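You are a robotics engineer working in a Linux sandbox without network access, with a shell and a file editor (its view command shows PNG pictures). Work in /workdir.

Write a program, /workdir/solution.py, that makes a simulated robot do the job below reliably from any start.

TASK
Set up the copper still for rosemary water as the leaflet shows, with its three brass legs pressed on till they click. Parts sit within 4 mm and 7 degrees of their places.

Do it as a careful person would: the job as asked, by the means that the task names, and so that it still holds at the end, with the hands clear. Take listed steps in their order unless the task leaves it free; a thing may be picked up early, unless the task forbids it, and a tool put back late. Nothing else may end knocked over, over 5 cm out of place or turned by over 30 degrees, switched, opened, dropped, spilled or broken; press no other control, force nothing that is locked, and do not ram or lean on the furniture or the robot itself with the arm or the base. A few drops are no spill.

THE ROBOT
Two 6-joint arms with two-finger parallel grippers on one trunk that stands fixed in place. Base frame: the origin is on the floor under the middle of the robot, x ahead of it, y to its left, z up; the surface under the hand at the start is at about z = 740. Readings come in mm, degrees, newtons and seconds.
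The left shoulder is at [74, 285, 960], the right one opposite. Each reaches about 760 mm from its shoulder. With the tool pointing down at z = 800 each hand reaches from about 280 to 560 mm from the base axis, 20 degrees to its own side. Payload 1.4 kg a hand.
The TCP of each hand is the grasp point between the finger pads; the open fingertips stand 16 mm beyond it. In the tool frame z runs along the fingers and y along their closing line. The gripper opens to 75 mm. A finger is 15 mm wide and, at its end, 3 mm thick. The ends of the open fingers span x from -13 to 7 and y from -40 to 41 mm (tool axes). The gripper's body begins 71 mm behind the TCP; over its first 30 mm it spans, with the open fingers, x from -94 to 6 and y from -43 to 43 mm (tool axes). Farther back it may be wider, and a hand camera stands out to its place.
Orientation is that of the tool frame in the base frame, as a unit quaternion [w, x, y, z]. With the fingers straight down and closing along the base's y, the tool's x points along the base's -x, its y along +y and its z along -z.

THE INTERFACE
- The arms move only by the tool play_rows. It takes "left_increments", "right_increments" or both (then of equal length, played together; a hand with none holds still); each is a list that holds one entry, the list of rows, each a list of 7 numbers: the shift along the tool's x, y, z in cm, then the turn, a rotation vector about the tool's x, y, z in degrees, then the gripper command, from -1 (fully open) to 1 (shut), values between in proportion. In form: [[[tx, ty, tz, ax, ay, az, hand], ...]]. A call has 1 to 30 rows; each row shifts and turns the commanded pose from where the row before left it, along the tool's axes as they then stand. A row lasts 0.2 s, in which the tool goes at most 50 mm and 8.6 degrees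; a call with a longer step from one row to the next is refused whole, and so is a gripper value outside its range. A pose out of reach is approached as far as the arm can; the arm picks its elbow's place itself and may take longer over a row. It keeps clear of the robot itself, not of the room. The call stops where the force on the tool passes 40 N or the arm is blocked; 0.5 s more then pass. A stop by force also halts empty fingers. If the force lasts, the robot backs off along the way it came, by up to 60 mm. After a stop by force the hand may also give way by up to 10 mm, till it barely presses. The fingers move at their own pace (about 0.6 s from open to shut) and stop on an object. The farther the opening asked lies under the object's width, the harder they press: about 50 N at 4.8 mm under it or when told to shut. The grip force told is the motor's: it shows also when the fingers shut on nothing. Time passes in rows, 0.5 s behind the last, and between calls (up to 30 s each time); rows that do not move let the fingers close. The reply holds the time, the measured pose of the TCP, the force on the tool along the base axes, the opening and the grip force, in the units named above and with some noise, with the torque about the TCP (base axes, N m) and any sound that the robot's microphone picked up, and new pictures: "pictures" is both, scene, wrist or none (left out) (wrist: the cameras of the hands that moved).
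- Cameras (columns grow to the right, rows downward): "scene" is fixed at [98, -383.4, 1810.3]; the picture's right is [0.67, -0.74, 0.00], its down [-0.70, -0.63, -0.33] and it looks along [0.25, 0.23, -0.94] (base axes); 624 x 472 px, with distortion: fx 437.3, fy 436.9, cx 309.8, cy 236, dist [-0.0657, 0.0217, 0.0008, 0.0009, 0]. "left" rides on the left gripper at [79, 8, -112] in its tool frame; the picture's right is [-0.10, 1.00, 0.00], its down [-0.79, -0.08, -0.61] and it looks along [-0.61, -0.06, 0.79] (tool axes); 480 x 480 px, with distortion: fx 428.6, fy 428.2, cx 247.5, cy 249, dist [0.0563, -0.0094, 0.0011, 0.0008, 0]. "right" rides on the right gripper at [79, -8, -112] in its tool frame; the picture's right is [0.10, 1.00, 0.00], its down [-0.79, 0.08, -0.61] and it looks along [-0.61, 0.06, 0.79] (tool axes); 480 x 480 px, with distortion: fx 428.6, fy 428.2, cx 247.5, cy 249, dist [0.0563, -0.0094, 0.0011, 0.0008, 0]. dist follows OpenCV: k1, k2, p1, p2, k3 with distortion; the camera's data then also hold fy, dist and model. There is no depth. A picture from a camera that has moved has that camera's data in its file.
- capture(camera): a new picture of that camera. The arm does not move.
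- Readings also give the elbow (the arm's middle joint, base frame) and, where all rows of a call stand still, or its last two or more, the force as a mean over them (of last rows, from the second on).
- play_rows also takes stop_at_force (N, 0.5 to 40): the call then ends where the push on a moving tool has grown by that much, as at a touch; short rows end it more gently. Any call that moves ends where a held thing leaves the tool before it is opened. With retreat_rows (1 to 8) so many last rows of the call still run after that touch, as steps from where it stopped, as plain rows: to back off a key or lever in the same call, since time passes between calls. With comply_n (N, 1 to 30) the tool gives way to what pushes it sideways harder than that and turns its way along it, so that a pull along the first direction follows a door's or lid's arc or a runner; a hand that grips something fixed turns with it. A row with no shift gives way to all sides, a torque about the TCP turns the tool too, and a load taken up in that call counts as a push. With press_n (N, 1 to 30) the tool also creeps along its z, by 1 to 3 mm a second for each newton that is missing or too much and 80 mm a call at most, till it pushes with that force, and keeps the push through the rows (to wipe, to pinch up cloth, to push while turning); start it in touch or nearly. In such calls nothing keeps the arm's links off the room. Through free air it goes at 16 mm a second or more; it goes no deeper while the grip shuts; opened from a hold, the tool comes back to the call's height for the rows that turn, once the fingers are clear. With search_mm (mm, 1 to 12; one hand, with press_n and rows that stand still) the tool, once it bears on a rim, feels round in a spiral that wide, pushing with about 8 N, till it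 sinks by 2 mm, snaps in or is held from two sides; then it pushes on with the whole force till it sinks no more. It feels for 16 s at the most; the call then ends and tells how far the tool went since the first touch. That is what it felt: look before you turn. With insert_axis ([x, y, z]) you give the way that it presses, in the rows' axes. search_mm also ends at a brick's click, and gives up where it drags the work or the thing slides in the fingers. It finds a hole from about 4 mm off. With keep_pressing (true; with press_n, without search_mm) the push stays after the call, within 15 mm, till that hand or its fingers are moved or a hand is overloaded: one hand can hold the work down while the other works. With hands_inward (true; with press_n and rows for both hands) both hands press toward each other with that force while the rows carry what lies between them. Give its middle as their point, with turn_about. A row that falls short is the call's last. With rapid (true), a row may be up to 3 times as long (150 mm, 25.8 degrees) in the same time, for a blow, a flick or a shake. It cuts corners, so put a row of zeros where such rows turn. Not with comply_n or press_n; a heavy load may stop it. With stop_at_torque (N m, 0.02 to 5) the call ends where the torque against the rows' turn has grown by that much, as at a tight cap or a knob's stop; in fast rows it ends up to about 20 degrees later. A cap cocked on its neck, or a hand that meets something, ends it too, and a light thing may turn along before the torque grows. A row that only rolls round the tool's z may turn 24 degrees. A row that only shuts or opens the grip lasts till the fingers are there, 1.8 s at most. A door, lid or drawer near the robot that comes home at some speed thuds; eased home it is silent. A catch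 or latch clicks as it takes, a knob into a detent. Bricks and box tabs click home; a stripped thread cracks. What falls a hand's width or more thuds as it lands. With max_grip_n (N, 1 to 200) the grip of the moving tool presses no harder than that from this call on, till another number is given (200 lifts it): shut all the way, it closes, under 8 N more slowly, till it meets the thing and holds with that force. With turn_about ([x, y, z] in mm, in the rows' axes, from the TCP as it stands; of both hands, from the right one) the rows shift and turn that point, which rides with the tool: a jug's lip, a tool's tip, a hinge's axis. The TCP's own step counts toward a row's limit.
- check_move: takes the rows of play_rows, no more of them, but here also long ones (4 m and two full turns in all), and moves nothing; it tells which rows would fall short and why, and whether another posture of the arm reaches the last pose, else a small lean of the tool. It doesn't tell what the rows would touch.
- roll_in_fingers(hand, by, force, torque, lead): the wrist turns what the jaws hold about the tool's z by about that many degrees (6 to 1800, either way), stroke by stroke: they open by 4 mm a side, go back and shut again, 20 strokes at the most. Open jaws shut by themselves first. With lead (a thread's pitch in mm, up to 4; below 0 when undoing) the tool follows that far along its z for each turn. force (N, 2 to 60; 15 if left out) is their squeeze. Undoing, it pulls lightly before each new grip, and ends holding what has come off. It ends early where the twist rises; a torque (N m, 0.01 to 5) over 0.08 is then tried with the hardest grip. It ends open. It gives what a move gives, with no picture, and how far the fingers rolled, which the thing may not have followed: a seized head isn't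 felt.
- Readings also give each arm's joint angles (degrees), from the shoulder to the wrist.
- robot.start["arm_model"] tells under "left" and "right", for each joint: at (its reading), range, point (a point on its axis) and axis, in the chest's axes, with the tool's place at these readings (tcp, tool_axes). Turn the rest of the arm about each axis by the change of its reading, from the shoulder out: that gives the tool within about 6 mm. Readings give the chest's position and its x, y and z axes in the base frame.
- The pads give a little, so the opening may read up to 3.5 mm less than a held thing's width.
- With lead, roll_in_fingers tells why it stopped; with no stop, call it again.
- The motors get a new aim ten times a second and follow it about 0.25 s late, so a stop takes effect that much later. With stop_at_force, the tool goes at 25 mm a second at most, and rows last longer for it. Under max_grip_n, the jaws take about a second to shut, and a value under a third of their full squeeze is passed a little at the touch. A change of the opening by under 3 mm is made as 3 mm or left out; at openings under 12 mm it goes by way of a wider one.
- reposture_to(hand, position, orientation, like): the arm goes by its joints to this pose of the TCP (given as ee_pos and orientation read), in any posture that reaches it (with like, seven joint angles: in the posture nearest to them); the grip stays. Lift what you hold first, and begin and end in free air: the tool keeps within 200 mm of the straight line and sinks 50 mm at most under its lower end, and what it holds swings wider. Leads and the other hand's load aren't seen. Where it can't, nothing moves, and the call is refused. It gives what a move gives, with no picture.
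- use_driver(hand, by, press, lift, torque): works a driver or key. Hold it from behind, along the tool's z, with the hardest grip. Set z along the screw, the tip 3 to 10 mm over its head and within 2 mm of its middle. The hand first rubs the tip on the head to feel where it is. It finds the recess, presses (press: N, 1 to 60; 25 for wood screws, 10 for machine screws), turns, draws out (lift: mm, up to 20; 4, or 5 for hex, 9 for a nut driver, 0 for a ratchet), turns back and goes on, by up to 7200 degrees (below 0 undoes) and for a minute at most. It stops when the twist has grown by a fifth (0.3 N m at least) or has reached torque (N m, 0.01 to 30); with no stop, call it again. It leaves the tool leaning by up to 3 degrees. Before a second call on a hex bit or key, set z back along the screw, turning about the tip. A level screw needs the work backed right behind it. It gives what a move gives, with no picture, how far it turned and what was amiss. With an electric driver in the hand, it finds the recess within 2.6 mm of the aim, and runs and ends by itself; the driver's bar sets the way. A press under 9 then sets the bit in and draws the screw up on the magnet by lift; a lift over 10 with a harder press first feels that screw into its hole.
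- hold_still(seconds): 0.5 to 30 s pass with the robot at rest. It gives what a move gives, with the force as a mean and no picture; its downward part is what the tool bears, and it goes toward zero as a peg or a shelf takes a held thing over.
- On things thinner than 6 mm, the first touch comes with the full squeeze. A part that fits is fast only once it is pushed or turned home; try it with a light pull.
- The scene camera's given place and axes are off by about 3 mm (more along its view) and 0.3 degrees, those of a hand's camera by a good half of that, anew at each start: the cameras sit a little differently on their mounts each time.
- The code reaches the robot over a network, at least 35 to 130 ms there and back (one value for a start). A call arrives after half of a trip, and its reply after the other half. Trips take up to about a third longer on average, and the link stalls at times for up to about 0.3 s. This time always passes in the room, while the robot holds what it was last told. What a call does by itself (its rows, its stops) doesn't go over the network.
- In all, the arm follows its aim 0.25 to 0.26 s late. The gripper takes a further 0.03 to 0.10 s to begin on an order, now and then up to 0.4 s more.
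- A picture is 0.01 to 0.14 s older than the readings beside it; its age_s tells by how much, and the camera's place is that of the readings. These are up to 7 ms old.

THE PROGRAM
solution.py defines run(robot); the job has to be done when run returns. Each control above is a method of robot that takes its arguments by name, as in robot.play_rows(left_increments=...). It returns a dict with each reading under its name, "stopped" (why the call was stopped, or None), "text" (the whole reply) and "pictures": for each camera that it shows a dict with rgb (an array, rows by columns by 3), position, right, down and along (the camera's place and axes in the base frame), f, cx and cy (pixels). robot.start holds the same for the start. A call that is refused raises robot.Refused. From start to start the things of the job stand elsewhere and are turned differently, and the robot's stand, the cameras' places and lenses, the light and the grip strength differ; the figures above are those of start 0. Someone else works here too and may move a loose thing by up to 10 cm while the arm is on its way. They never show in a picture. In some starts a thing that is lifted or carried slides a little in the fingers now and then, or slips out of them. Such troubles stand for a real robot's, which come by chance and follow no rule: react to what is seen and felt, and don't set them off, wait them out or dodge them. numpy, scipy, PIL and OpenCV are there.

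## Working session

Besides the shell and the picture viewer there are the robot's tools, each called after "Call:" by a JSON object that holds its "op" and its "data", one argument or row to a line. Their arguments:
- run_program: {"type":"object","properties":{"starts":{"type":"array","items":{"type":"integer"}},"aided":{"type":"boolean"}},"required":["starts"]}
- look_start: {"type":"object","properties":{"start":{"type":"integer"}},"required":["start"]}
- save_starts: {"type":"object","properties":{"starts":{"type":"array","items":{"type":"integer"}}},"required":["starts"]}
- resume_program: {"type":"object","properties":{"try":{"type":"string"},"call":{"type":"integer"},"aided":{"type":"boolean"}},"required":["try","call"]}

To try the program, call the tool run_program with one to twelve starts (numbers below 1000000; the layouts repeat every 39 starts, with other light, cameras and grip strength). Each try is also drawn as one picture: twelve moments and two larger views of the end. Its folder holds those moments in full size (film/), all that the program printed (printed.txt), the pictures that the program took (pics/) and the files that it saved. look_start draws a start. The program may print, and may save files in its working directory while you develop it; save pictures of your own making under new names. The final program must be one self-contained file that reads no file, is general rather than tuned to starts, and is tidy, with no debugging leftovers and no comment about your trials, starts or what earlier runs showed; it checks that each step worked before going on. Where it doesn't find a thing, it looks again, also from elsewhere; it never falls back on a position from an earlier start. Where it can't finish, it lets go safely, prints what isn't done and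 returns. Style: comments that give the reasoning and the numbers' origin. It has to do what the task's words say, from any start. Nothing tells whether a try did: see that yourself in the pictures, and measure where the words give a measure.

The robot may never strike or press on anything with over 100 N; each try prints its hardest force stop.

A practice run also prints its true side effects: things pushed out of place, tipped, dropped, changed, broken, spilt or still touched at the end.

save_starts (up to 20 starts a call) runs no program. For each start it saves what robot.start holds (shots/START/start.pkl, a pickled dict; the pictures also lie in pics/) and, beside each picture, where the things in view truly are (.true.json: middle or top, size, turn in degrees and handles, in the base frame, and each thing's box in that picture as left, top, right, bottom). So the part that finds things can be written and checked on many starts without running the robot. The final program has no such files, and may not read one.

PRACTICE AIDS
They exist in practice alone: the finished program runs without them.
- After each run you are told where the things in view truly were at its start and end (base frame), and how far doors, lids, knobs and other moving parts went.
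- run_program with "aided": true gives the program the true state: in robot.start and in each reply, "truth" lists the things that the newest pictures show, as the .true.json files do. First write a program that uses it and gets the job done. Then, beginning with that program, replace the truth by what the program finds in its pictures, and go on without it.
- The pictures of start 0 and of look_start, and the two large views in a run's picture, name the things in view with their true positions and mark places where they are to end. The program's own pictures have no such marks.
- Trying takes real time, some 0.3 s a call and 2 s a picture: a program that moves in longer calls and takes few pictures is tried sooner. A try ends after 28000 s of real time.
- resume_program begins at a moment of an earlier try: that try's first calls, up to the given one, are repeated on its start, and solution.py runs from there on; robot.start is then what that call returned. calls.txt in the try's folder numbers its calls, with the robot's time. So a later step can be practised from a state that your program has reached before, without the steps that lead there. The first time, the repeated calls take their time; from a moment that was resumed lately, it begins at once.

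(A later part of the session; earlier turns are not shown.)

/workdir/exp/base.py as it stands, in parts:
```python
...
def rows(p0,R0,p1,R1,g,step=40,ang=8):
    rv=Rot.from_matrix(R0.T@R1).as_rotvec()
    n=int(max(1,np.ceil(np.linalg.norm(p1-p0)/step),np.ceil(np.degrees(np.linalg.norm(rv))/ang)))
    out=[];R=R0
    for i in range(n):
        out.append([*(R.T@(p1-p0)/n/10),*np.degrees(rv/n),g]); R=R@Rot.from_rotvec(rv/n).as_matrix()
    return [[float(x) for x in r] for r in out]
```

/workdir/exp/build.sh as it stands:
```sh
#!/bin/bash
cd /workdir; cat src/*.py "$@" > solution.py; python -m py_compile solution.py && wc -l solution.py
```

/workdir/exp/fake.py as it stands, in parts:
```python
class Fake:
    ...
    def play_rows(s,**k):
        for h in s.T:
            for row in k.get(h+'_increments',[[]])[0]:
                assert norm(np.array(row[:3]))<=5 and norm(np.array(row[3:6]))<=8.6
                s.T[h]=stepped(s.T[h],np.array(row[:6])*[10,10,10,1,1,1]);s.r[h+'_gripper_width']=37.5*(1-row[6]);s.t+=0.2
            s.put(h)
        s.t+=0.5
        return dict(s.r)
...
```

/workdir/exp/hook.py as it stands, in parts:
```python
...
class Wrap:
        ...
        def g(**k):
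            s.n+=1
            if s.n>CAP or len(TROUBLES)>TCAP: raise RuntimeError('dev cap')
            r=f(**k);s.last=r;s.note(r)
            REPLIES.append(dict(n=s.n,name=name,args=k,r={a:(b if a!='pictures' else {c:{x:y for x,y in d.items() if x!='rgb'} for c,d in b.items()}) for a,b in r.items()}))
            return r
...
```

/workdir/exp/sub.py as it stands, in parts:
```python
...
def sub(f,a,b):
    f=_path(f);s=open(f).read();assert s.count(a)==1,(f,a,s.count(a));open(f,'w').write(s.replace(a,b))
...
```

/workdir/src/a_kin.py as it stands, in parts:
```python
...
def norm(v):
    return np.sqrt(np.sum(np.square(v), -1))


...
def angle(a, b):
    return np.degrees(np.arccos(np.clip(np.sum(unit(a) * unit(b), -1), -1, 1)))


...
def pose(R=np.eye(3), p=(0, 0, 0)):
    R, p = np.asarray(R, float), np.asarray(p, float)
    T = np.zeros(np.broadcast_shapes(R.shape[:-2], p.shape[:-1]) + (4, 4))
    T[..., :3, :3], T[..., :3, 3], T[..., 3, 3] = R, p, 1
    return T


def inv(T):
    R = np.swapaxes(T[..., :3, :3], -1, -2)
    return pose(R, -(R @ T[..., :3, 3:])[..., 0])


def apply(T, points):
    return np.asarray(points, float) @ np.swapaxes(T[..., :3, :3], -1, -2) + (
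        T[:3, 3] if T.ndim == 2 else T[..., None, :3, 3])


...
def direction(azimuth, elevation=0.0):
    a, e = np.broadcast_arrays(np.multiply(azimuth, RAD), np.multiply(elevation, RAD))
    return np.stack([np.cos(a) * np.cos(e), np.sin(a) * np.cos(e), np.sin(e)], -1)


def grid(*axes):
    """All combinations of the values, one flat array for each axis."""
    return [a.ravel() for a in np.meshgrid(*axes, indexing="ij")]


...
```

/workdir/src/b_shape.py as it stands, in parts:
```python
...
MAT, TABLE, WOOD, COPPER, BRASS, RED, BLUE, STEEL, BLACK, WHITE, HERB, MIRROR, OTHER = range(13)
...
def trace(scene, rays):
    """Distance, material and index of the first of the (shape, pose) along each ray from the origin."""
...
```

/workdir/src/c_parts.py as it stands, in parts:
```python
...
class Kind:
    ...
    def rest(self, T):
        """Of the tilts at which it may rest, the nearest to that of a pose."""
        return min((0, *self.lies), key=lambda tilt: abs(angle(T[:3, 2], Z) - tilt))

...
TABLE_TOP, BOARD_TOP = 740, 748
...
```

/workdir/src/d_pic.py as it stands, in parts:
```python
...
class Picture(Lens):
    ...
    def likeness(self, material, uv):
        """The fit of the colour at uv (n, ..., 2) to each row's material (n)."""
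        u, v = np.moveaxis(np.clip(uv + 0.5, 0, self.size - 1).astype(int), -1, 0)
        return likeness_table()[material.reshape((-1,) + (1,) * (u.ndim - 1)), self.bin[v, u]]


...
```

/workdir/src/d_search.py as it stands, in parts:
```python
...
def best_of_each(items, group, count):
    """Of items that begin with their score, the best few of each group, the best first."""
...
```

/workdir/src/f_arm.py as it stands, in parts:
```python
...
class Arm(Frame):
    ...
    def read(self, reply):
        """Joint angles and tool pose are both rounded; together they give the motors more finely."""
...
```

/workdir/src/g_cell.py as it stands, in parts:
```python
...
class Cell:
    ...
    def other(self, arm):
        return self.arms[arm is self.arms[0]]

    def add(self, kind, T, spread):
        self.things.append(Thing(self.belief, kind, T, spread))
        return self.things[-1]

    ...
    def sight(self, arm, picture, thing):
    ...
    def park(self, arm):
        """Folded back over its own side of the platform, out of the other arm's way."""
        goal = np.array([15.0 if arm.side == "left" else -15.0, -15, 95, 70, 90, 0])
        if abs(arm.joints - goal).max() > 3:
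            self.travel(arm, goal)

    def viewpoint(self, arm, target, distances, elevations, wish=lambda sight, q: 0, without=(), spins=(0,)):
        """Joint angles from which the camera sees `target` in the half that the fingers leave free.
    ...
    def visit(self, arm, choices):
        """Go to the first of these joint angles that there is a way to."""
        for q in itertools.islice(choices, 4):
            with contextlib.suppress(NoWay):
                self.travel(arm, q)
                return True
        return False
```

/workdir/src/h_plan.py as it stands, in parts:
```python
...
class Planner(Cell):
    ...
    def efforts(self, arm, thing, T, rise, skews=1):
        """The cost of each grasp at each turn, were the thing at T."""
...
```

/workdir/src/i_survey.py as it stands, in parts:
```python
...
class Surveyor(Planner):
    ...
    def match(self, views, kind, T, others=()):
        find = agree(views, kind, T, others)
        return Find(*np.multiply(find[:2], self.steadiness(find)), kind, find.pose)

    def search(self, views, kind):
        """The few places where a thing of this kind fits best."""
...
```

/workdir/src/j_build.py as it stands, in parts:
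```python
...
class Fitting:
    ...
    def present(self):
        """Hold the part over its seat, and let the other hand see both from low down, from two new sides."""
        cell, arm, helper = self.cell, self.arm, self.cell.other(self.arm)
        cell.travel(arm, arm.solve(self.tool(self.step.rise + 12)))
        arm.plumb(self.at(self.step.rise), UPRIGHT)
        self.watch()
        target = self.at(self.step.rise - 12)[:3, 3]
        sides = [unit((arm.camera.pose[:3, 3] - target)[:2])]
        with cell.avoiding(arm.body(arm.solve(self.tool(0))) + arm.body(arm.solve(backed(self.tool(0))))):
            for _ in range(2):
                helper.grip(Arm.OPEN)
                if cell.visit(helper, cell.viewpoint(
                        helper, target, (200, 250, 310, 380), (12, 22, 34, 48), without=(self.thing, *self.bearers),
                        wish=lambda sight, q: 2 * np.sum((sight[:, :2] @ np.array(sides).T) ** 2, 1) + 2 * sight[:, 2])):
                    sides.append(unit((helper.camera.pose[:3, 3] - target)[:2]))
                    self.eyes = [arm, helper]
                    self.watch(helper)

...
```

```bash
cd /workdir; cat src/g_cell.py src/h_plan.py
```

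```text
# ----------------------------------------------------------------------------------------------
# The cell: both arms and all things; looking at them and moving among them.
# ----------------------------------------------------------------------------------------------
class NoWay(Trouble):
    """A move could not be planned; nothing has moved."""


class Thing(Frame):
    def __init__(self, belief, kind, T, spread):
        super().__init__(belief, None, T, spread)
        self.kind, self.shape = kind, kind.shape
        self.fast, self.home = False, T         # whether it is built in; where it was last taken up

    @property
    def middle(self):
        return apply(self.pose, self.shape.centre)


class Cell:
    MARGIN = 25         # mm kept free on the way: the arm strays by up to 10 mm, things are known to 5

    def __init__(self, robot):
        self.belief, self.things, self.board, self.plinth = Belief(), [], None, None
        self.arms = [Arm(robot, self.belief, side) for side in ("left", "right")]
        self.placed, self.keep_out, self.surveyed = {}, [], False
        self.vouched = []       # things that were just looked at from several sides
        self.random = np.random.default_rng(0)

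    def other(self, arm):
        return self.arms[arm is self.arms[0]]

    def add(self, kind, T, spread):
        self.things.append(Thing(self.belief, kind, T, spread))
        return self.things[-1]

    def loose(self):
        return [thing for thing in self.things if thing.kind.grips and thing not in self.placed.values()]

    def scene(self, without=()):
        """(shape, pose) of the table and all that is on it, but for some things."""
        return [(t.shape, t.pose) for t in self.things if t not in without] + (
            [(TABLE_SHAPE, self.board.pose)] if self.board else [])

    def surroundings(self):
        return [(STAND, np.eye(4)), (AROUND, self.board.pose) if self.board else (FAR_HALF, np.eye(4))]

    def fixed(self, without=()):
        return self.scene(without) + self.surroundings()

    def in_view(self, arm, without=()):
        return self.scene(without) + [(STAND, np.eye(4))] + self.other(arm).body()

    def obstacles(self, arm):
        return self.fixed((arm.held,)) + self.other(arm).body() + self.keep_out

    @contextlib.contextmanager
    def avoiding(self, scene):
        """For a while, keep clear of these shapes too."""
        before, self.keep_out = self.keep_out, self.keep_out + scene
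        try:
            yield
        finally:
            self.keep_out = before

    # ---- seeing ----
    def sight(self, arm, picture, thing):
        to_camera, cov = inv(arm.camera.pose), self.belief.relation(thing, arm.camera)[1]
        riders = [other for other in self.placed.values() if other is not thing] * (thing is self.plinth)
        others = [(shape, to_camera @ T) for shape, T in self.in_view(arm, (thing, *riders))]
        fit = functools.partial(Sighting, picture, thing.shape, to_camera @ thing.pose, cov, others,
                                [(rider.shape, inv(thing.pose) @ rider.pose) for rider in riders])
        best = fit()
        for _ in range(3):      # from far off a fit can catch on a part of the outline only
            if best.visible and best.quality < 0.62 and best.doubt > 2.5:
                best = max(best, fit(self.random.multivariate_normal(np.zeros(6), cov)), key=lambda s: s.quality)
        return best

    def accept(self, arm, thing, sighting):
        self.belief.learn(thing, arm.camera, sighting.pose, sighting.information)

    def look(self, arm, *things, picture=None):
        """Learn from a new picture. Tells for each thing that is in view whether it was found."""
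        picture, found = picture or arm.picture(), {}
        for thing in things:
            sighting = self.sight(arm, picture, thing)
            if not sighting.visible:
                continue
            # A few edges fit somewhere by chance: they are only believed where they were expected.
            edges, placed = len(sighting.outline), thing in self.placed.values()
            if (sighting.quality < 0.45 or sighting.surprise > 25) and not (placed and (edges < 80 or found.get(self.plinth))):
                # It may have slipped or been pushed, a placed one with the plinth. Believe that if it fits clearly better.
                before = self.belief.cov.copy()
                if placed:
                    self.plinth.doubt([6, 6, 0, 0, 0, 3])
                else:
                    thing.doubt([5, 5, 4, 7, 7, 7 * thing.kind.folds / 3], pose(p=thing.shape.centre))
                moved = self.sight(arm, picture, thing)
                chance = (1 + placed) * edges ** -0.5 if sighting.surprise < 25 else -0.02
                if moved.quality > max(sighting.quality + chance, 0.44):
                    sighting = moved
                else:
                    self.belief.cov = before
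            few = edges < 3 * Sighting.FEWEST
            if sighting.quality > (0.45 if few else 0.33) and sighting.surprise < (12 if few else 40):
                self.accept(arm, thing, sighting)
                found[thing] = True
            elif (sighting.quality < 0.23 or sighting.surprise >= 40) and not few and not thing.fast:
                found[thing] = False
        return found

    # ---- keeping clear ----
    def balls(self, arm, q, opening, load=False):
        T, points, axes = forward(q)
        hand = hand_balls(round(opening))
        if load and arm.held:
            skin = apply(arm.held.local, arm.held.shape.skin)
            hand = np.r_[hand, np.c_[skin, np.full(len(skin), 2)]]
        links, radii = link_balls(points, axes)
        centres = np.concatenate([apply(T, hand[:, :3]), links], -2)
        return apply(arm.parent.pose, centres), np.r_[hand[:, 3], radii]

    def clearance(self, arm, q, scene, opening=None, load=False, reach=MARGIN):
        """The least gap (up to `reach`) between the arm and the scene, for each row of joint angles."""
        centres, radii = self.balls(arm, q, arm.width if opening is None else opening, load)
        gaps = np.full(len(q), float(reach))
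        for group in (radii <= 12, (radii > 12) & (radii < 35), radii >= 35):
            free = distance_to(scene, centres[:, group], reach + radii[group].max()) - radii[group]
            gaps = np.minimum(gaps, free.min(1))
        # The hand's plate and camera against the arm's own links, which it comes near to by design.
        hand, links = (radii > 12) & (radii < 30), slice(-10, -2)
        own = norm(centres[:, hand, None] - centres[:, None, links]) - radii[hand, None] - radii[links]
        return np.minimum(gaps, 3 * own.min((1, 2)))

    def route(self, arm, goal):
        """Joint angles to pass on a clear way to `goal`, the shortest through a random road map."""
        if arm.slack(goal) < 0:
            raise NoWay(f"the {arm.side} arm does not reach")
        scene, ends = self.obstacles(arm), np.array([arm.joints, goal])
        marks = np.array([[0, 0, 0], [80, 0, -110], [-44, 0, -240]])        # fingers, camera, wrist
        tight = self.clearance(arm, ends, scene, load=True) - 1.5
        end_marks = apply(arm.tool_at(ends), marks)

        def lowest(q):
            centres, radii = self.balls(arm, q, arm.width, load=True)
            return (centres[..., 2] - radii).min(1)

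        def clear(q):
            # Close to either end the way may be as tight and as low as that end is.
            away = apply(arm.tool_at(q), marks)[:, None] - end_marks
            needed = np.minimum((tight + 0.2 * norm(away).max(-1)).min(1), margin - 1)
            floor = np.minimum((low + np.maximum(norm(away[..., 0, :2]) - 50, 0)).min(1), height)
            return (self.clearance(arm, q, scene, load=True) >= needed) & (lowest(q) >= floor)

        def length(a, b):
            return norm((a - b) * [7, 7, 5, 4, 3, 2])       # about mm for each degree

        tools, low = arm.tool_at(ends), lowest(ends) - 5
        exits = arm.solve(np.concatenate([shifted(tools @ on(0, 0, -back), up * Z)
                                          for back, up in ((0, 50), (0, 110), (0, 170), (50, 0), (50, 60), (100, 60))]))
        exits = exits[arm.slack(exits) > 3]
        # A part may have been moved unseen, so ways that pass over the tallest one come first.
        for count, margin, height in ((0, self.MARGIN, 845), (60, self.MARGIN, 845), (60, self.MARGIN, 0),
                                      (80, 17, 0), (200, 11, 0)):
            share = self.random.choice([0, 0, 0.25, 0.5, 0.75, 1, 1], (count, 1))
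            size = self.random.uniform(0.15, 1.3, (count, 1))
            change = size * self.random.normal([0, -28, 5, 0, 0, 0], [12, 14, 22, 16, 8, 10], (count, 6))
            change[:, 3] -= change[:, 1] + change[:, 2]         # the tool keeps about its pitch
            nodes = np.r_[exits, np.clip(ends[0] + share * (goal - ends[0]) + change, LOW + 8, HIGH - 8)]
            nodes = np.r_[ends, nodes[clear(nodes)]] if count else ends
            costs, checked = length(nodes[:, None], nodes) + 60, set()
            for _ in range(1 + 2 * count):
                before, way = dijkstra(costs, indices=0, return_predecessors=True)[1], [1]
                while way[0] > 0:
                    way.insert(0, before[way[0]])
                if way[0] < 0:
                    break
                for a, b in set(zip(way, way[1:])) - checked:
                    between = np.linspace(nodes[a], nodes[b], 4 + int(length(nodes[a], nodes[b]) / 14))[1:-1]
                    if not clear(between).all():
                        costs[a, b] = costs[b, a] = 0
                        break
                    checked.add((a, b))
                else:
                    return nodes[way[1:]]
        raise NoWay(f"no clear way for the {arm.side} arm")

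    def travel(self, arm, goal):
        for q in self.route(arm, goal):
            arm.swing_to(q, 32 if arm.held else 45)
        arm.restate(inverse(arm.aim))

    def widest(self, arm, q, grasp, without):
        """The opening for a grasp at these joint angles: wide, unless that gets near something."""
        openings = np.linspace(grasp.loose, grasp.gape, 3)
        gaps = [self.clearance(arm, q, self.fixed(without), opening, reach=5).min() for opening in openings]
        return openings[np.argmax(gaps + openings / 8)]

    def park(self, arm):
        """Folded back over its own side of the platform, out of the other arm's way."""
        goal = np.array([15.0 if arm.side == "left" else -15.0, -15, 95, 70, 90, 0])
        if abs(arm.joints - goal).max() > 3:
            self.travel(arm, goal)

    def viewpoint(self, arm, target, distances, elevations, wish=lambda sight, q: 0, without=(), spins=(0,)):
        """Joint angles from which the camera sees `target` in the half that the fingers leave free.

        `wish` gives a cost for each direction from the target to the camera and its joint angles."""
        azimuth, elevation, distance, spin = grid(np.arange(0, 360, 12), elevations, distances, spins)
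        sight = direction(azimuth, elevation)
        ray = arm.camera.local[:3, :3] @ arm.lens.rays(arm.lens.size * [0.5, 0.33])
        level = pose(about(Z, azimuth + 180) @ about(Y, elevation - 90) @ DOWN @ about(Z, spin) @ swing(ray, Z),
                     target + distance[:, None] * sight)
        q = arm.solve(level @ pose(p=-arm.camera.local[:3, 3]))
        cost = wish(sight, q) + distance / 100 + norm(q - arm.joints) / 200 + np.maximum(12 - arm.slack(q), 0) / 6
        around = [(shape, shifted(T, -target)) for shape, T in self.in_view(arm, without)]
        blocked = np.mean([trace(around, direction(azimuth + aside, elevation))[0] < distance for aside in (-6, 0, 6)], 0)
        order = [i for i in np.argsort(cost + 6 * blocked) if arm.slack(q[i]) > 5 and q[i, 2] > 28]
        scene = self.obstacles(arm)
        for first in range(0, len(order), 40):
            some = order[first:first + 40]
            for i in np.array(some)[self.clearance(arm, q[some], scene, load=True) > self.MARGIN - 5]:
                yield q[i]

    def visit(self, arm, choices):
        """Go to the first of these joint angles that there is a way to."""
        for q in itertools.islice(choices, 4):
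            with contextlib.suppress(NoWay):
                self.travel(arm, q)
                return True
        return False


# ----------------------------------------------------------------------------------------------
# Choosing hand and grasp. A grasp is a pose of the tool in the part's frame; each is tried at all
# TURNS about the part's axis, where the part is and where it is to go.
# ----------------------------------------------------------------------------------------------
TURNS = pose(about(Z, np.arange(0, 360, 15)))
STANDOFF = 45       # mm back along the fingers, from where a grasp begins and where it ends
PAD = np.array([(x, 0, z) for z in np.arange(-5, 15.1) for x in np.arange(-22, 6.1)
                if np.interp(-z, -FINGER[:, 0], FINGER[:, 1]) <= x])


def backed(tool, by=STANDOFF):
    return tool @ on(0, 0, -by)


class Grasp:
    """The pads reach to the far end of a zone and lie evenly about the part's axis (or its wall)."""
    # Where there is no other way, the hand comes in askew and the pads set the part straight as they shut.
    SKEWS, SKEW_COSTS = (0, -15, 15), np.array([0, 5, 5])

    def __init__(self, kind, zone, pitch, shallow):
        low, top, self.width, self.offset = zone
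        self.pitch, self.middle = pitch, (low + top) / 2
        self.gape = min(self.width + 16, Arm.OPEN)      # 8 mm off each side: several times the arm's error
        self.loose = min(self.width + 9, Arm.OPEN)      # where there is less room
        R = about(Y, -pitch) @ DOWN
        pad = PAD @ R.T
        height = low - pad[:, 2].min() if abs(pitch) <= 100 else top - pad[:, 2].max()
        bearing = pad[abs(pad[:, 2] + height - self.middle) <= (top - low) / 2 + 1e-6]
        tool = pose(R, (-bearing[:, 0].mean() - shallow * np.sign(pitch), 0, height - self.middle))
        self.tools = TURNS @ pose(about(X, np.array(self.SKEWS)), (0, self.offset, self.middle))[:, None] @ tool
        self.fits = np.ones(self.tools.shape[:2], bool)     # by skew and turn: only the pads may touch the part
        for opening, back, skews in ((self.width + 5, 0, 1), (self.gape, 0, 3), (self.gape, 15, 3), (self.gape, 30, 3)):
            balls = hand_balls(round(opening))
            gaps = distance_to([(kind.shape, np.eye(4))], apply(backed(self.tools[:skews], back), balls[:, :3]), 40)
            self.fits[:skews] &= np.all(gaps - balls[:, 3] > np.where(balls[:, 3] < 12, 1, 4), -1)
        self.fits &= self.fits[0]
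        # From a little off upright the hand's camera sees the part and its seat best.
        self.cost = min(abs(pitch - 15), 75) / 50 + 0.7 * (pitch < 0) + 0.7 * kind.grips.index(zone) + shallow / 5


@functools.lru_cache(maxsize=None)
def grasps(kind):
    every = [Grasp(kind, zone, pitch, shallow) for zone in kind.grips
             for pitch in range(-130, 151, 10)
             for shallow in ((0, 5) if abs(pitch) >= 45 and kind.lies else (0,))]
    return [grasp for grasp in every if grasp.fits.any()]


class Planner(Cell):
    def effort(self, arm, tools, opening, rise, without):
        """A cost for each tool pose, also standing off and raised by `rise`; infinite where it cannot be."""
        q = arm.solve(np.stack([tools, backed(tools), shifted(tools, rise * Z)]))
        slack = arm.slack(q).min(0)
        # Near a joint's end, with the elbow straight or with the wrist folded, small corrections fail.
        cost = (np.maximum(20 - slack, 0) / 10 + np.maximum(55 - q[..., 2].min(0), 0) / 15
                + (abs(q[0, :, 4] - 90) / 50) ** 2 + abs(q[0, :, 5]) / 150)
        cost[(slack < 5) | ~(q[..., 2].min(0) > 24)] = np.inf
        floor = self.scene([t for t in self.things if t is not self.board])
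        rest = [piece for piece in self.fixed((self.board, *without)) if piece[0] is not TABLE_SHAPE]
        # The robot keeps clear of its own stand by its readings, not by where the arm truly is.
        stand, read = [(STAND, arm.parent.pose @ inv(SHOULDER[arm.side]))], q - arm.joints + arm.motors
        # Fingertips may graze the floor: a thin thing that lies there leaves them no choice.
        for pieces, weight, graze, keys in ((floor, 2, 2, q[:1]), (rest, 6, 0, q), (stand, 2, 0, read[:1])):
            for key in keys:
                rows = np.flatnonzero(np.isfinite(cost))
                if len(rows):
                    gaps = self.clearance(arm, key[rows], pieces, opening, reach=15) + graze
                    cost[rows] += np.where(gaps > 0.7, weight / len(keys) / np.maximum(gaps, 0.1), np.inf)
        return cost

    def efforts(self, arm, thing, T, rise, skews=1):
        """The cost of each grasp at each turn, were the thing at T."""
        every = grasps(thing.kind)
        openings = np.array([grasp.loose for grasp in every])
        tools, fits = np.array([grasp.tools[:skews] for grasp in every]), np.array([grasp.fits[:skews] for grasp in every])
        cost = np.full(fits.shape, np.inf)
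        for opening in set(openings):
            rows = fits & (openings == opening)[:, None, None]
            cost[rows] = self.effort(arm, T @ tools[rows], opening, rise, (thing,))
        return (cost + Grasp.SKEW_COSTS[:skews, None]).min(1) + np.array([grasp.cost for grasp in every])[:, None] / 2

    def floor_at(self, points):
        """The height of what lies under each point: table, board or plinth (from a little within their edges)."""
        tops = [np.where(np.all(abs(apply(inv(thing.pose), points)[..., :2]) < thing.shape.high[:2] - 3, -1), top, TABLE_TOP)
                for thing, top in ((self.plinth, BOARD_TOP + 20), (self.board, BOARD_TOP))]
        return np.maximum(*tops)

    def spots(self, thing):
        """Poses on free parts of the board where a thing can be put down, to be grasped anew."""
        kind = thing.kind
        points = apply(self.board.pose, np.stack(grid(np.arange(-120, 121, 20), np.arange(-360, 361, 20), [30]), 1))
        room = distance_to(self.scene((thing, self.board))[:-1], points, 90) - kind.shape.radius
        room = np.minimum(room, distance_to([(HOLDERS, self.board.pose)], points - 15 * Z, 90) - kind.shape.radius)
        turns = [np.eye(3)] * kind.stands + [about(Z, yaw) @ about(X, tilt) for tilt in kind.lies[:1]
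                                             for yaw in range(0, 360, 45)]
        for _ in range(6):
            best = points[room.argmax()]
            if room.max() < 12:
                break
            room[norm(points - best) < 110] = 0
            for R in turns:
                yield pose(R, np.r_[(best - R @ kind.shape.centre)[:2], BOARD_TOP - kind.lowest(R)])

    def sweeps(self, thing):
        """(arm, first and last pose of the tool) for pushing a thing to where it can be grasped, best first."""
        points = apply(thing.pose, thing.shape.corners[::3])
        floor = points[:, 2].min()
        others = self.scene((thing, self.board))[:-1] + [(HOLDERS, self.board.pose)]
        ways = []
        for way, length in itertools.product(direction(np.arange(0, 360, 15)), (40, 80)):
            passed = points[points[:, 2] > floor + 2] + np.arange(8, length + 1, 8)[:, None, None] * way
            end = shifted(thing.pose, length * way + (self.floor_at(thing.middle + length * way) - floor) * Z)
            if distance_to(others, passed, 5).min() > -1:
                ways.append((min(self.efforts(arm, thing, end, 30).min() for arm in self.arms) + length / 80, length, way))
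        yaw, pitch, aside = grid(np.arange(0, 360, 20), (-20, 0, 20), (-4, 0, 4))
        for cost, length, way in sorted(ways, key=lambda way: way[0]):
            # The fingertips (15 mm beyond the TCP) start 10 mm behind its hindmost part, 4 mm over the floor.
            behind = points[points @ way < (points @ way).min() + 4].mean(0) - 12 * way
            tips = np.r_[behind[:2], floor + 4] + aside[:, None] * np.cross(Z, way)
            tools = backed(pose(about(Z, yaw) @ about(Y, -pitch) @ DOWN, tips), 15)
            for arm in self.arms:
                costs = cost + self.effort(arm, tools, 0, 30, ()) + abs(aside) / 4
                for share in (0.3, 0.65, 1):
                    costs += self.effort(arm, shifted(tools, share * (length + 10) * way), 0, 0, (thing,))
                if np.isfinite(costs.min()):
                    yield arm, tools[costs.argmin()], shifted(tools[costs.argmin()], (length + 10) * way)

    def plan(self, thing, seat, rise, shunned=()):
        """The first leg of the cheapest way to the seat: cost, arm, grasp, turn, and the pose to bring it to."""
        alike = len(TURNS) // thing.kind.folds if thing.kind.folds else 1
        every, places, tables = grasps(thing.kind), [thing.pose, seat], []
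        for more in ((), self.spots(thing)):
            places += more
            for i in range(len(tables), len(places)):
                tables.append([self.efforts(arm, thing, places[i], rise if i == 1 else 30, 1 if i else 3) for arm in self.arms])
                for arm, grasp in shunned if i == 0 else ():
                    near = [other.width == grasp.width and abs(other.pitch - grasp.pitch) < 15 for other in every]
                    tables[0][self.arms.index(arm)][near] += 1
            # By place, arm, grasp and class of turns: turns between which the part looks alike count as one.
            costs = np.array(tables).reshape(len(places), 2, len(tables[0][0]), -1, alike).min(3)
            legs = np.array([(start + costs).min((1, 2, 3)) for start in costs]) + 3
            totals, before = dijkstra(np.where(np.isfinite(legs), legs, 0), indices=0, return_predecessors=True)
            if totals[1] < 8:
                break
        if before[1] < 0:
            raise NoWay(f"no hand can bring the {thing.kind.name} to its place")
        goal = 1
        while before[goal]:
            goal = before[goal]
        a, g, c = np.unravel_index((costs[0] + costs[goal]).argmin(), costs[0].shape)
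        turn, end = (c + alike * tables[i][a][g, c::alike].argmin() for i in (0, goal))
        spot = None if goal == 1 else places[goal] @ TURNS[end] @ inv(TURNS[turn])
        return totals[1], self.arms[a], every[g], turn, spot
```

```bash
cd /workdir; cat src/i_survey.py
```

```text
# ----------------------------------------------------------------------------------------------
# Finding things: the plinth, then by it the arms' errors, then the board, then the parts.
# ----------------------------------------------------------------------------------------------
class Surveyor(Planner):
    def view(self, arm, target, wish=lambda sight, q: 0):
        """Look down at a point from high enough to pass over whatever is not known yet."""
        self.park(self.other(arm))
        choices = self.viewpoint(arm, target, (290, 340, 400, 470), (40, 50, 60, 70, 80), lambda sight, q: (
            wish(sight, q) + 3 * (1 - sight[:, 2]) + abs(q[:, 5]) / 100), (self.plinth,))
        if not self.visit(arm, choices):
            return []
        picture = arm.picture()
        if self.plinth:
            self.look(arm, self.plinth, picture=picture)
        return [View(picture, arm.camera.pose, self.fixed() * bool(self.board) + self.other(arm).body())]

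    def find_plinth(self):
        """It stands level on the board, which fixes the room's height and upright for the filter."""
        self.things, self.plinth = [], None
        plinth = Thing(self.belief, PLINTH, np.eye(4), np.zeros(6))
        for (x, y), arm in itertools.product(((480, -40), (400, -120), (560, 60), (560, -160), (400, 120)), self.arms):
            target, along = np.r_[self.random.normal((x, y), 15), BOARD_TOP], np.zeros(3)
            for _ in range(3):      # once a part of it shows, look at its middle, with its length across the picture
                fits = []
                for view in self.view(arm, target, lambda sight, q: 4 * abs(sight @ along)):
                    view.include([(TABLE_SHAPE, on(300, 0, BOARD_TOP))])
                    for _, T in sorted(view.guesses(PLINTH, lambda point: BOARD_TOP), key=lambda guess: -guess[0])[:6]:
                        plinth.reset(None, T, [20, 20, 0.3, 0.1, 0.1, 5])
                        fits.append((self.sight(arm, view.picture, plinth), T))
                fits = [fit for fit in fits if fit[0].quality > 0.5]
                if not fits:
                    break
                sighting, T = max(fits, key=lambda fit: fit[0].quality)
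                # With one ring alone in view, it would fit as well turned half round that ring.
                rings = apply(sighting.pose, np.array([BIG_RING, SMALL_RING])[:, :3, 3])
                if sighting.quality > 0.62 and view.picture.clear(view.picture.project(rings)).all():
                    plinth.reset(None, T, [300, 300, 0.3, 0.1, 0.1, 50])    # the guess came from this same picture
                    self.accept(arm, plinth, sighting)
                    self.things, self.plinth, self.placed["plinth"] = [plinth], plinth, plinth
                    return
                along, target = (arm.camera.pose @ sighting.pose)[:3, [0, 3]].T
        raise Trouble("the plinth is not to be seen")

    def calibrate(self, arm):
        """Six sightings of the plinth, from postures as unlike as may be, pin the arm's errors down."""
        postures, views, missed = [arm.joints], [], 0
        for attempt in range(20):
            self.park(self.other(arm))
            choices = self.viewpoint(
                arm, self.plinth.middle, (290, 350, 420), (35, 50, 65, 80), spins=(-35, 0, 35), without=(self.plinth,),
                wish=lambda sight, q: -norm((q[:, None] - postures) * [1.5, 1, 1, 1, 1, 0.7]).min(1) / 25 * (attempt > 0))
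            if not self.visit(arm, choices):
                break
            postures.append(arm.joints)
            picture = arm.picture()
            sighting = self.sight(arm, picture, self.plinth)
            if sighting.quality > 0.6 and sighting.surprise < 50:
                self.accept(arm, self.plinth, sighting)
                views, missed = views + [View(picture, arm.camera.pose, self.other(arm).body())], 0
            elif (missed := missed + 1) % 3 == 0:       # an earlier fit was wrong, or the plinth was moved
                self.belief.cov[arm.slots, arm.slots] += Arm.SPREADS.ravel() ** 2
                self.find_plinth()
                postures, views = [arm.joints], []
            if len(views) == 6:
                return views[2:]
        raise Trouble(f"the {arm.side} hand's camera does not make out the plinth")

    def find_board(self, views):
        """The rectangle of the board's size that holds the most of its colour; it lies square to the robot."""
        for arm, sign in zip(self.arms[::-1], (-1, 1)):
            for ahead in (-130, 20):
                views += self.view(arm, self.plinth.middle + [ahead, 380 * sign, 0])
        x, y = np.arange(100, 800, 4), np.arange(-700, 700, 4)
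        points = np.stack(grid(x, y, [BOARD_TOP]), 1)
        votes, counts = np.zeros((2, len(points)))
        for view in views:
            at = apply(inv(view.camera), points)
            uv = view.picture.project(at)
            seen = view.picture.clear(uv) & (at[:, 2] > 50) & (norm(at) < 700)
            mat, table = (view.picture.likeness(np.full(len(uv), material), uv) for material in (MAT, TABLE))
            votes, counts = votes + seen * (mat - table), counts + seen
        size = (BOARD.shape.high[1::-1] / 2).round().astype(int) + 1
        total = cv2.blur((votes / np.maximum(counts, 1)).reshape(len(x), len(y)), tuple(size), borderType=0)
        T = pose(p=points[total.argmax()] - 8 * Z)
        self.board = self.add(BOARD, T, [0.5, 0.5, 0.1, 0.02, 0.02, 0.1])
        cov = np.diag([8, 8, 0.3, 0.1, 0.1, 1.5]) ** 2
        self.board.local = agree(views, BOARD, T, [(PLINTH.shape, self.plinth.pose), (TABLE_SHAPE, T)], cov).pose
        for view in views:
            view.include(self.fixed())
        return views

    def cover(self, views, near, reach, aside):
        """More views, until they show all of the table within `reach` of a point."""
        cells = apply(self.board.pose, np.stack(grid(np.arange(-190, 290, 24), np.arange(-528, 529, 24), [35]), 1))
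        cells = cells[(distance_to(self.fixed(), cells, 10) > 5) & (norm((cells - near)[:, :2]) < reach)]
        more = []
        while True:
            for view in views + more:
                cells = cells[~view.shows(cells)]
            if not len(cells):
                return more
            arm = self.arms[not np.any(cells[:, 1] > 0)]
            own = cells[(cells[:, 1] > 0) == (arm.side == "left")]
            crowd = norm(own[:, None] - own) < 110
            target = own[crowd[crowd.sum(1).argmax()]].mean(0)
            target = own[norm(own - target).argmin()]
            toward = direction(heading(arm.parent.pose[:3, 3] - target) + aside, 55)
            more += self.view(arm, target, lambda sight, q: angle(sight, toward) / 15 * bool(aside))
            cells = cells[norm(cells - target) > 40]

    def steadiness(self, find):
        """How far to believe in a pose, since a part can look much alike in another: it neither floats nor
        sinks in, and it is tilted as on a bare floor, unless something holds it up."""
        points = apply(find.pose, find.kind.shape.corners[::3])
        gaps = distance_to(self.scene([thing for thing in self.loose() if overlapping(find, thing)]), points, 12)
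        sunk = np.max(self.floor_at(points) - points[:, 2])
        askew = abs(angle(find.pose[:3, 2], Z) - find.kind.rest(find.pose))
        held = np.interp(gaps[points[:, 2] > points[:, 2].min() + 7].min(initial=12), (3, 7), (0.95, 0))
        within_reach = distance_to(self.surroundings(), points + 50 * Z, 1).max() > 0
        return (np.interp(gaps.min(), (3, 8), (1, 0.75)) * np.interp(sunk, (3.5, 9), (1, 0.7)) * within_reach
                * max(np.interp(askew, (5, 18, 35), (1, 0.95, 0.75)), held))

    def match(self, views, kind, T, others=()):
        find = agree(views, kind, T, others)
        return Find(*np.multiply(find[:2], self.steadiness(find)), kind, find.pose)

    def search(self, views, kind):
        """The few places where a thing of this kind fits best."""
        # One attitude looks much like another in colour, so each way of resting gets its share of the fits.
        guesses = [(gain, T, view) for view in views for gain, T in view.guesses(kind, self.floor_at)]
        fits = [(self.match([view], kind, T), view) for _, T, view in best_of_each(guesses, lambda g: kind.rest(g[1]), 12)]
        distinct = []
        for find, view in sorted(fits, key=lambda fit: -fit[0].quality):
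            if find.quality > 0.2 and not any(alike(find, other) for _, other, _ in distinct):
                distinct.append((find.quality, find, view))
        return [self.match([first] + [view for view in views if view is not first], kind, find.pose)
                for quality, find, first in best_of_each(distinct, lambda fit: kind.rest(fit[1].pose), 3)
                if quality > 0.6 * distinct[0][0]]

    def choose(self, kinds, finds, least):
        """The best finds that do not contradict each other, one for each of the kinds at most."""
        chosen, finds = [], [find for find in finds if find.quality > least]
        for find in sorted(finds, key=lambda find: -find.quality):
            if (sum(other.kind is find.kind for other in chosen) < kinds.count(find.kind)
                    and all(other.evidence < find.evidence for other in rivals(find, finds))
                    and not any(overlapping(find, other) for other in chosen + self.loose())):
                chosen.append(find)
        return chosen

    def view_again(self, find, views, others):
        """From a new side, where none of the others is in the way."""
        target = apply(find.pose, find.kind.shape.centre)
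        known = [unit(view.camera[:3, 3] - target) for view in views if view.shows(target[None])[0]] or [Z]
        around = [(other.kind.shape, shifted(other.pose, -target)) for other in others if other is not find]
        return self.view(self.arms[bool(target[1] < 0)], target, lambda sight, q: (
            2 * np.isfinite(trace(around, sight)[0]) - np.minimum(angle(sight[:, None], np.array(known)).min(1), 40) / 12))

    @staticmethod
    def note(thing, T):
        """A find is good to about 2 mm and 3 degrees."""
        thing.reset(None, T, [2, 2, 1.5, 3, 3, thing.kind.folds], pose(p=thing.shape.centre))

    def identify(self, kinds, views):
        """Add the things of these kinds that the views show. Each gets one more look, an unsure one up to three."""
        finds, fresh, unsure = [], views, []
        for look in range(3):
            finds += [find for kind in dict.fromkeys([find.kind for find in unsure] or kinds) for find in self.search(fresh, kind)]
            likely, fresh = self.choose(kinds, finds, 0.3), []
            for find in sorted(unsure or likely, key=lambda find: find.pose[1, 3]):
                fresh += self.view_again(find, views + fresh, likely)
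            views += fresh
            finds = [self.match(views[::-1], find.kind, find.pose, [
                (other.kind.shape, other.pose) for other in likely if not overlapping(find, other)])
                for find in finds if find.quality > 0.25]
            trace_("finds", *["%s %.2f/%.0f %s %.0f;" % (k.name, q, e, apply(T, k.shape.centre).round(), angle(T[:3, 2], Z)) for q, e, k, T in sorted(finds, key=lambda f: -f[0])[:30]])
            unsure = [find for find in self.choose(kinds, finds, 0.3) if find.quality < 0.48
                      or any(other.evidence > 0.7 * find.evidence for other in rivals(find, finds))]
            if not unsure:
                break
        sure = self.choose(kinds, finds, 0.38)
        for _, _, kind, T in sure:
            self.note(self.add(kind, T, np.zeros(6)), T)
            kinds.remove(kind)
            for view in views:
                view.include([(kind.shape, T)])
        return bool(sure)

    def locate(self, kinds, near, views=()):
        """Search for things: round a point, then all over the table, then again from either side."""
        for arm in self.arms:
            self.park(arm)
        views = list(views)
        with self.avoiding([(UNSEEN, np.eye(4))]):
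            for reach, aside in ((140, 0), (2000, 0), (2000, 50), (2000, -50))[len(kinds) > 2:]:
                if kinds:
                    views = views[-30:] + self.cover([] if aside else views, near, reach, aside)
                while kinds and self.identify(kinds, views):    # each thing found makes its neighbours plainer
                    pass

    def reconsider(self, thing, views):
        """Views from close by tell best how a thing lies. Gives whether that is otherwise than was thought."""
        own = self.match(views, thing.kind, thing.pose)
        if thing.kind.lies and (own.quality < 0.55 or thing.kind.rest(own.pose)):
            for other in sorted(rivals(own, self.search(views, thing.kind)), key=lambda find: -find.evidence):
                if other.evidence > 1.15 * own.evidence + 5 and other.quality > max(own.quality, 0.38):
                    self.note(thing, other.pose)
                    return True
        return False

    def confirm(self, things):
        """Look at things from up to three sides. Gives those that were not found."""
        missing = [thing for thing in things if not thing.fast]
        for thing in things:
            sides = [Z]
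            while thing in missing and len(sides) < 4:
                arms = sorted(self.arms, key=lambda arm: norm(arm.parent.pose[:3, 3] - thing.middle))
                arm = next((arm for arm in arms if not arm.held), arms[0])
                self.park(self.other(arm))
                if not self.visit(arm, self.viewpoint(
                        arm, thing.middle, (240, 300, 380), (20, 35, 50, 65, 80), without=(thing,),
                        wish=lambda sight, q: -np.minimum(angle(sight[:, None], np.array(sides)).min(1), 45) / 15)):
                    break
                sides.append(unit(arm.camera.pose[:3, 3] - thing.middle))
                found = self.look(arm, *dict.fromkeys([self.plinth, *missing]))
                missing = [other for other in missing if not found.get(other)]
        return missing

    def follow_plinth(self):
        """It has been shifted, with all that is on it."""
        self.plinth.doubt([50, 50, 0, 0, 0, 15])
        with self.avoiding([(UNSEEN, on(0, 0, 160))]):
            for arm, aside in itertools.product(self.arms, (0, 80, -80)):
                views = self.view(arm, self.plinth.middle + aside * Y)
                if views and self.belief.relation(self.plinth, self.board)[1][0, 0] < 5 ** 2:
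                    return
        raise Trouble("the plinth is not to be seen")

    def survey(self):
        self.board = None
        with self.avoiding([(UNSEEN, np.eye(4))]):
            self.find_plinth()
            views = self.find_board([view for arm in self.arms for view in self.calibrate(arm)])
        self.locate([step.kind for step in STEPS], self.plinth.middle, views)
        self.surveyed = True
```

```bash
cd /workdir; cat exp/sub.py; awk 'length>120 && !/trace_\(/ {print FILENAME":"FNR": "length": "$0}' src/*.py
```

```text
def _path(f): return '/workdir/'+f if '/' in f else '/workdir/src/%s.py'%f
def sub(f,a,b):
    f=_path(f);s=open(f).read();assert s.count(a)==1,(f,a,s.count(a));open(f,'w').write(s.replace(a,b))
def between(f,a,b,new):
    f=_path(f);s=open(f).read();assert s.count(a)==1,(f,a,s.count(a));i=s.index(a);j=s.index(b,i) if b else len(s);open(f,'w').write(s[:i]+new+s[j:])
src/c_parts.py:94: 128:     Lathe((14, 25.5, COPPER), (19.8, 25.5), (21.8, 29.5), (21.8, 64), (19.8, 68), (14, 68), (14, 25.5), plain=True, trust=0.15),
src/d_pic.py:264: 121:         shifts = np.stack(grid(*[np.arange(-3.5 * s, 3.5 * s, max(1.2, np.sqrt(spread.prod()) / 9)) for s in spread]), 1)
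src/d_search.py:26: 122:         floor = np.where(self.material <= TABLE, likeness[:WOOD].max(0), likeness[self.material, np.arange(len(self.UV))])
src/d_search.py:27: 121:         weight = self.open * np.where(self.material <= WOOD, 1, 0.6 * (self.material < OTHER))     # parts are less plain
src/d_search.py:123: 126:     return bool(a.kind.colours & b.kind.colours) and norm(apart[:2]) < 0.6 * (a.kind.shape.high[1] + b.kind.shape.high[1]) + 4
src/d_search.py:128: 124:     return norm((a.pose - b.pose)[:3] @ [0, 0, a.kind.shape.centre[2], 1]) < 10 and angle(a.pose[:3, 2], b.pose[:3, 2]) < 25
src/f_arm.py:121: 124:                 self.read(self.robot.play_rows(**{f"{self.side}_increments": [rows[first:first + 30].tolist()]}, **options))
src/g_cell.py:92: 127:             if (sighting.quality < 0.45 or sighting.surprise > 25) and not (placed and (edges < 80 or found.get(self.plinth))):
src/g_cell.py:93: 123:                 # It may have slipped or been pushed, a placed one with the plinth. Believe that if it fits clearly better.
src/g_cell.py:218: 122:         blocked = np.mean([trace(around, direction(azimuth + aside, elevation))[0] < distance for aside in (-6, 0, 6)], 0)
src/h_plan.py:77: 123:         tools, fits = np.array([grasp.tools[:skews] for grasp in every]), np.array([grasp.fits[:skews] for grasp in every])
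src/h_plan.py:86: 125:         tops = [np.where(np.all(abs(apply(inv(thing.pose), points)[..., :2]) < thing.shape.high[:2] - 3, -1), top, TABLE_TOP)
src/h_plan.py:116: 123:                 ways.append((min(self.efforts(arm, thing, end, 30).min() for arm in self.arms) + length / 80, length, way))
src/h_plan.py:137: 128:                 tables.append([self.efforts(arm, thing, places[i], rise if i == 1 else 30, 1 if i else 3) for arm in self.arms])
src/i_survey.py:53: 122:                 wish=lambda sight, q: -norm((q[:, None] - postures) * [1.5, 1, 1, 1, 1, 0.7]).min(1) / 25 * (attempt > 0))
src/i_survey.py:133: 123:         fits = [(self.match([view], kind, T), view) for _, T, view in best_of_each(guesses, lambda g: kind.rest(g[1]), 12)]
src/i_survey.py:158: 123:             2 * np.isfinite(trace(around, sight)[0]) - np.minimum(angle(sight[:, None], np.array(known)).min(1), 40) / 12))
src/i_survey.py:169: 131:             finds += [find for kind in dict.fromkeys([find.kind for find in unsure] or kinds) for find in self.search(fresh, kind)]
src/j_build.py:178: 121:                         wish=lambda sight, q: 2 * np.sum((sight[:, :2] @ np.array(sides).T) ** 2, 1) + 2 * sight[:, 2])):
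```

```bash
cd /workdir; cp -r src old/src_031pre; cat > /tmp/e.py <<'EOF'
exec(open('/workdir/exp/sub.py').read())
sub('c_parts','''(14, 68), (14, 25.5), plain=True, trust=0.15),''','''(14, 68), (14, 25.5),
          plain=True, trust=0.15),''')
sub('d_pic','''        shifts = np.stack(grid(*[np.arange(-3.5 * s, 3.5 * s, max(1.2, np.sqrt(spread.prod()) / 9)) for s in spread]), 1)
''','''        pitch = max(1.2, np.sqrt(spread.prod()) / 9)
        shifts = np.stack(grid(*[np.arange(-3.5 * s, 3.5 * s, pitch) for s in spread]), 1)
''')
sub('d_search','''        floor = np.where(self.material <= TABLE, likeness[:WOOD].max(0), likeness[self.material, np.arange(len(self.UV))])
        weight = self.open * np.where(self.material <= WOOD, 1, 0.6 * (self.material < OTHER))     # parts are less plain
''','''        expected = likeness[self.material, np.arange(len(self.UV))]
        floor = np.where(self.material <= TABLE, likeness[:WOOD].max(0), expected)
        weight = self.open * np.where(self.material <= WOOD, 1, 0.6 * (self.material < OTHER))  # parts are less plain
''')
sub('d_search','''    return bool(a.kind.colours & b.kind.colours) and norm(apart[:2]) < 0.6 * (a.kind.shape.high[1] + b.kind.shape.high[1]) + 4
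''','''    radii = a.kind.shape.high[1] + b.kind.shape.high[1]
    return bool(a.kind.colours & b.kind.colours) and norm(apart[:2]) < 0.6 * radii + 4
''')
sub('d_search','''    return norm((a.pose - b.pose)[:3] @ [0, 0, a.kind.shape.centre[2], 1]) < 10 and angle(a.pose[:3, 2], b.pose[:3, 2]) < 25
''','''    apart = (a.pose - b.pose)[:3] @ [0, 0, a.kind.shape.centre[2], 1]
    return norm(apart) < 10 and angle(a.pose[:3, 2], b.pose[:3, 2]) < 25
''')
sub('f_arm','''            try:
                self.read(self.robot.play_rows(**{f"{self.side}_increments": [rows[first:first + 30].tolist()]}, **options))
''','''            options[f"{self.side}_increments"] = [rows[first:first + 30].tolist()]
            try:
                self.read(self.robot.play_rows(**options))
''')
sub('g_cell','''            if (sighting.quality < 0.45 or sighting.surprise > 25) and not (placed and (edges < 80 or found.get(self.plinth))):
                # It may have slipped or been pushed, a placed one with the plinth. Believe that if it fits clearly better.
''','''            pinned = placed and (edges < 80 or found.get(self.plinth))
            if (sighting.quality < 0.45 or sighting.surprise > 25) and not pinned:
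                # It may have slipped or been pushed, a placed one with the plinth: believed if it fits clearly better.
''')
sub('g_cell','''        blocked = np.mean([trace(around, direction(azimuth + aside, elevation))[0] < distance for aside in (-6, 0, 6)], 0)
''','''        blocked = np.mean([trace(around, direction(azimuth + by, elevation))[0] < distance for by in (-6, 0, 6)], 0)
''')
sub('h_plan','''        tools, fits = np.array([grasp.tools[:skews] for grasp in every]), np.array([grasp.fits[:skews] for grasp in every])
''','''        tools = np.array([grasp.tools[:skews] for grasp in every])
        fits = np.array([grasp.fits[:skews] for grasp in every])
''')
sub('h_plan','''        tops = [np.where(np.all(abs(apply(inv(thing.pose), points)[..., :2]) < thing.shape.high[:2] - 3, -1), top, TABLE_TOP)
                for thing, top in ((self.plinth, BOARD_TOP + 20), (self.board, BOARD_TOP))]
        return np.maximum(*tops)
''','''        on_plinth, on_board = (np.all(abs(apply(inv(thing.pose), points)[..., :2]) < thing.shape.high[:2] - 3, -1)
                               for thing in (self.plinth, self.board))
        return np.where(on_plinth, BOARD_TOP + 20, np.where(on_board, BOARD_TOP, TABLE_TOP))
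''')
sub('h_plan','''                ways.append((min(self.efforts(arm, thing, end, 30).min() for arm in self.arms) + length / 80, length, way))
''','''                cost = min(self.efforts(arm, thing, end, 30).min() for arm in self.arms)
                ways.append((cost + length / 80, length, way))
''')
sub('h_plan','''                tables.append([self.efforts(arm, thing, places[i], rise if i == 1 else 30, 1 if i else 3) for arm in self.arms])
''','''                tables.append([self.efforts(arm, thing, places[i], rise if i == 1 else 30, 1 if i else 3)
                               for arm in self.arms])
''')
sub('i_survey','''        postures, views, missed = [arm.joints], [], 0
        for attempt in range(20):
            self.park(self.other(arm))
            choices = self.viewpoint(
                arm, self.plinth.middle, (290, 350, 420), (35, 50, 65, 80), spins=(-35, 0, 35), without=(self.plinth,),
                wish=lambda sight, q: -norm((q[:, None] - postures) * [1.5, 1, 1, 1, 1, 0.7]).min(1) / 25 * (attempt > 0))
''','''        def unlike(sight, q):
            return -norm((q[:, None] - postures) * [1.5, 1, 1, 1, 1, 0.7]).min(1) / 25 * (attempt > 0)

        postures, views, missed = [arm.joints], [], 0
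        for attempt in range(20):
            self.park(self.other(arm))
            choices = self.viewpoint(arm, self.plinth.middle, (290, 350, 420), (35, 50, 65, 80), unlike,
                                     without=(self.plinth,), spins=(-35, 0, 35))
''')
sub('i_survey','''        fits = [(self.match([view], kind, T), view) for _, T, view in best_of_each(guesses, lambda g: kind.rest(g[1]), 12)]
''','''        fits = [(self.match([view], kind, T), view)
                for _, T, view in best_of_each(guesses, lambda guess: kind.rest(guess[1]), 12)]
''')
sub('i_survey','''        return self.view(self.arms[bool(target[1] < 0)], target, lambda sight, q: (
            2 * np.isfinite(trace(around, sight)[0]) - np.minimum(angle(sight[:, None], np.array(known)).min(1), 40) / 12))
''','''        return self.view(self.arms[bool(target[1] < 0)], target, lambda sight, q: (
            2 * np.isfinite(trace(around, sight)[0]) - novelty(sight, known, 40) / 12))
''')
sub('i_survey','''wish=lambda sight, q: -np.minimum(angle(sight[:, None], np.array(sides)).min(1), 45) / 15)):''','''wish=lambda sight, q: -novelty(sight, sides, 45) / 15)):''')
sub('i_survey','''class Surveyor(Planner):
''','''def novelty(directions, known, most):
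    """Degrees from each direction to the nearest known one; more than `most` is no better."""
    return np.minimum(angle(directions[:, None], np.array(known)).min(1), most)


class Surveyor(Planner):
''')
sub('i_survey','''            finds += [find for kind in dict.fromkeys([find.kind for find in unsure] or kinds) for find in self.search(fresh, kind)]
''','''            for kind in dict.fromkeys([find.kind for find in unsure] or kinds):
                finds += self.search(fresh, kind)
''')
sub('j_build','''        cell, arm, helper = self.cell, self.arm, self.cell.other(self.arm)
        cell.travel''','''        def low_and_across(sight, q):
            return 2 * np.sum((sight[:, :2] @ np.array(sides).T) ** 2, 1) + 2 * sight[:, 2]

        cell, arm, helper = self.cell, self.arm, self.cell.other(self.arm)
        cell.travel''')
sub('j_build','''                if cell.visit(helper, cell.viewpoint(
                        helper, target, (200, 250, 310, 380), (12, 22, 34, 48), without=(self.thing, *self.bearers),
                        wish=lambda sight, q: 2 * np.sum((sight[:, :2] @ np.array(sides).T) ** 2, 1) + 2 * sight[:, 2])):
''','''                if cell.visit(helper, cell.viewpoint(helper, target, (200, 250, 310, 380), (12, 22, 34, 48),
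                                                     low_and_across, without=(self.thing, *self.bearers))):
''')
EOF
python /tmp/e.py; awk 'length>120 && !/trace_\(/ {print FILENAME":"FNR": "length": "$0}' src/*.py; exp/build.sh exp/hook.py
cat > /tmp/names.py <<'EOF'
import symtable,builtins,sys,ast
src=open(sys.argv[1]).read()
top=symtable.symtable(src,'x','exec')
defined={s.get_name() for s in top.get_symbols() if s.is_assigned() or s.is_imported() or s.is_namespace()}|set(dir(builtins))
used=set()
def walk(t):
    for s in t.get_symbols():
        if s.is_referenced() and (s.is_global() or t is top):
            used.add(s.get_name())
            if s.get_name() not in defined: print('undefined',s.get_name(),'in',t.get_name())
    for c in t.get_children(): walk(c)
walk(top)
print('unused globals',[s.get_name() for s in top.get_symbols() if s.get_name() not in used])
tree=ast.parse(src)
attrs={n.attr for n in ast.walk(tree) if isinstance(n,ast.Attribute) and isinstance(n.ctx,ast.Load)}
stored={n.attr for n in ast.walk(tree) if isinstance(n,ast.Attribute) and isinstance(n.ctx,ast.Store)}
methods={f.name for c in ast.walk(tree) if isinstance(c,ast.ClassDef) for f in c.body if isinstance(f,ast.FunctionDef)}
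cls={t.id for c in ast.walk(tree) if isinstance(c,ast.ClassDef) for f in c.body if isinstance(f,ast.Assign) for x in f.targets for t in ast.walk(x) if isinstance(t,ast.Name)}
print('never read',(stored|methods|cls)-attrs)
selfs={n.attr for n in ast.walk(tree) if isinstance(n,ast.Attribute) and isinstance(n.value,ast.Name) and n.value.id in('self','cell','arm','thing','helper','step','grasp','kind','view')}
print('unknown attrs',selfs-stored-methods-cls)
EOF
cat src/*.py | grep -v '^ *trace_(' > /tmp/fin.py; python /tmp/names.py /tmp/fin.py
```

```text
2503 solution.py
unused globals ['LEG', 'run']
never read {'force', '__len__'}
unknown attrs {'reshape'}
```

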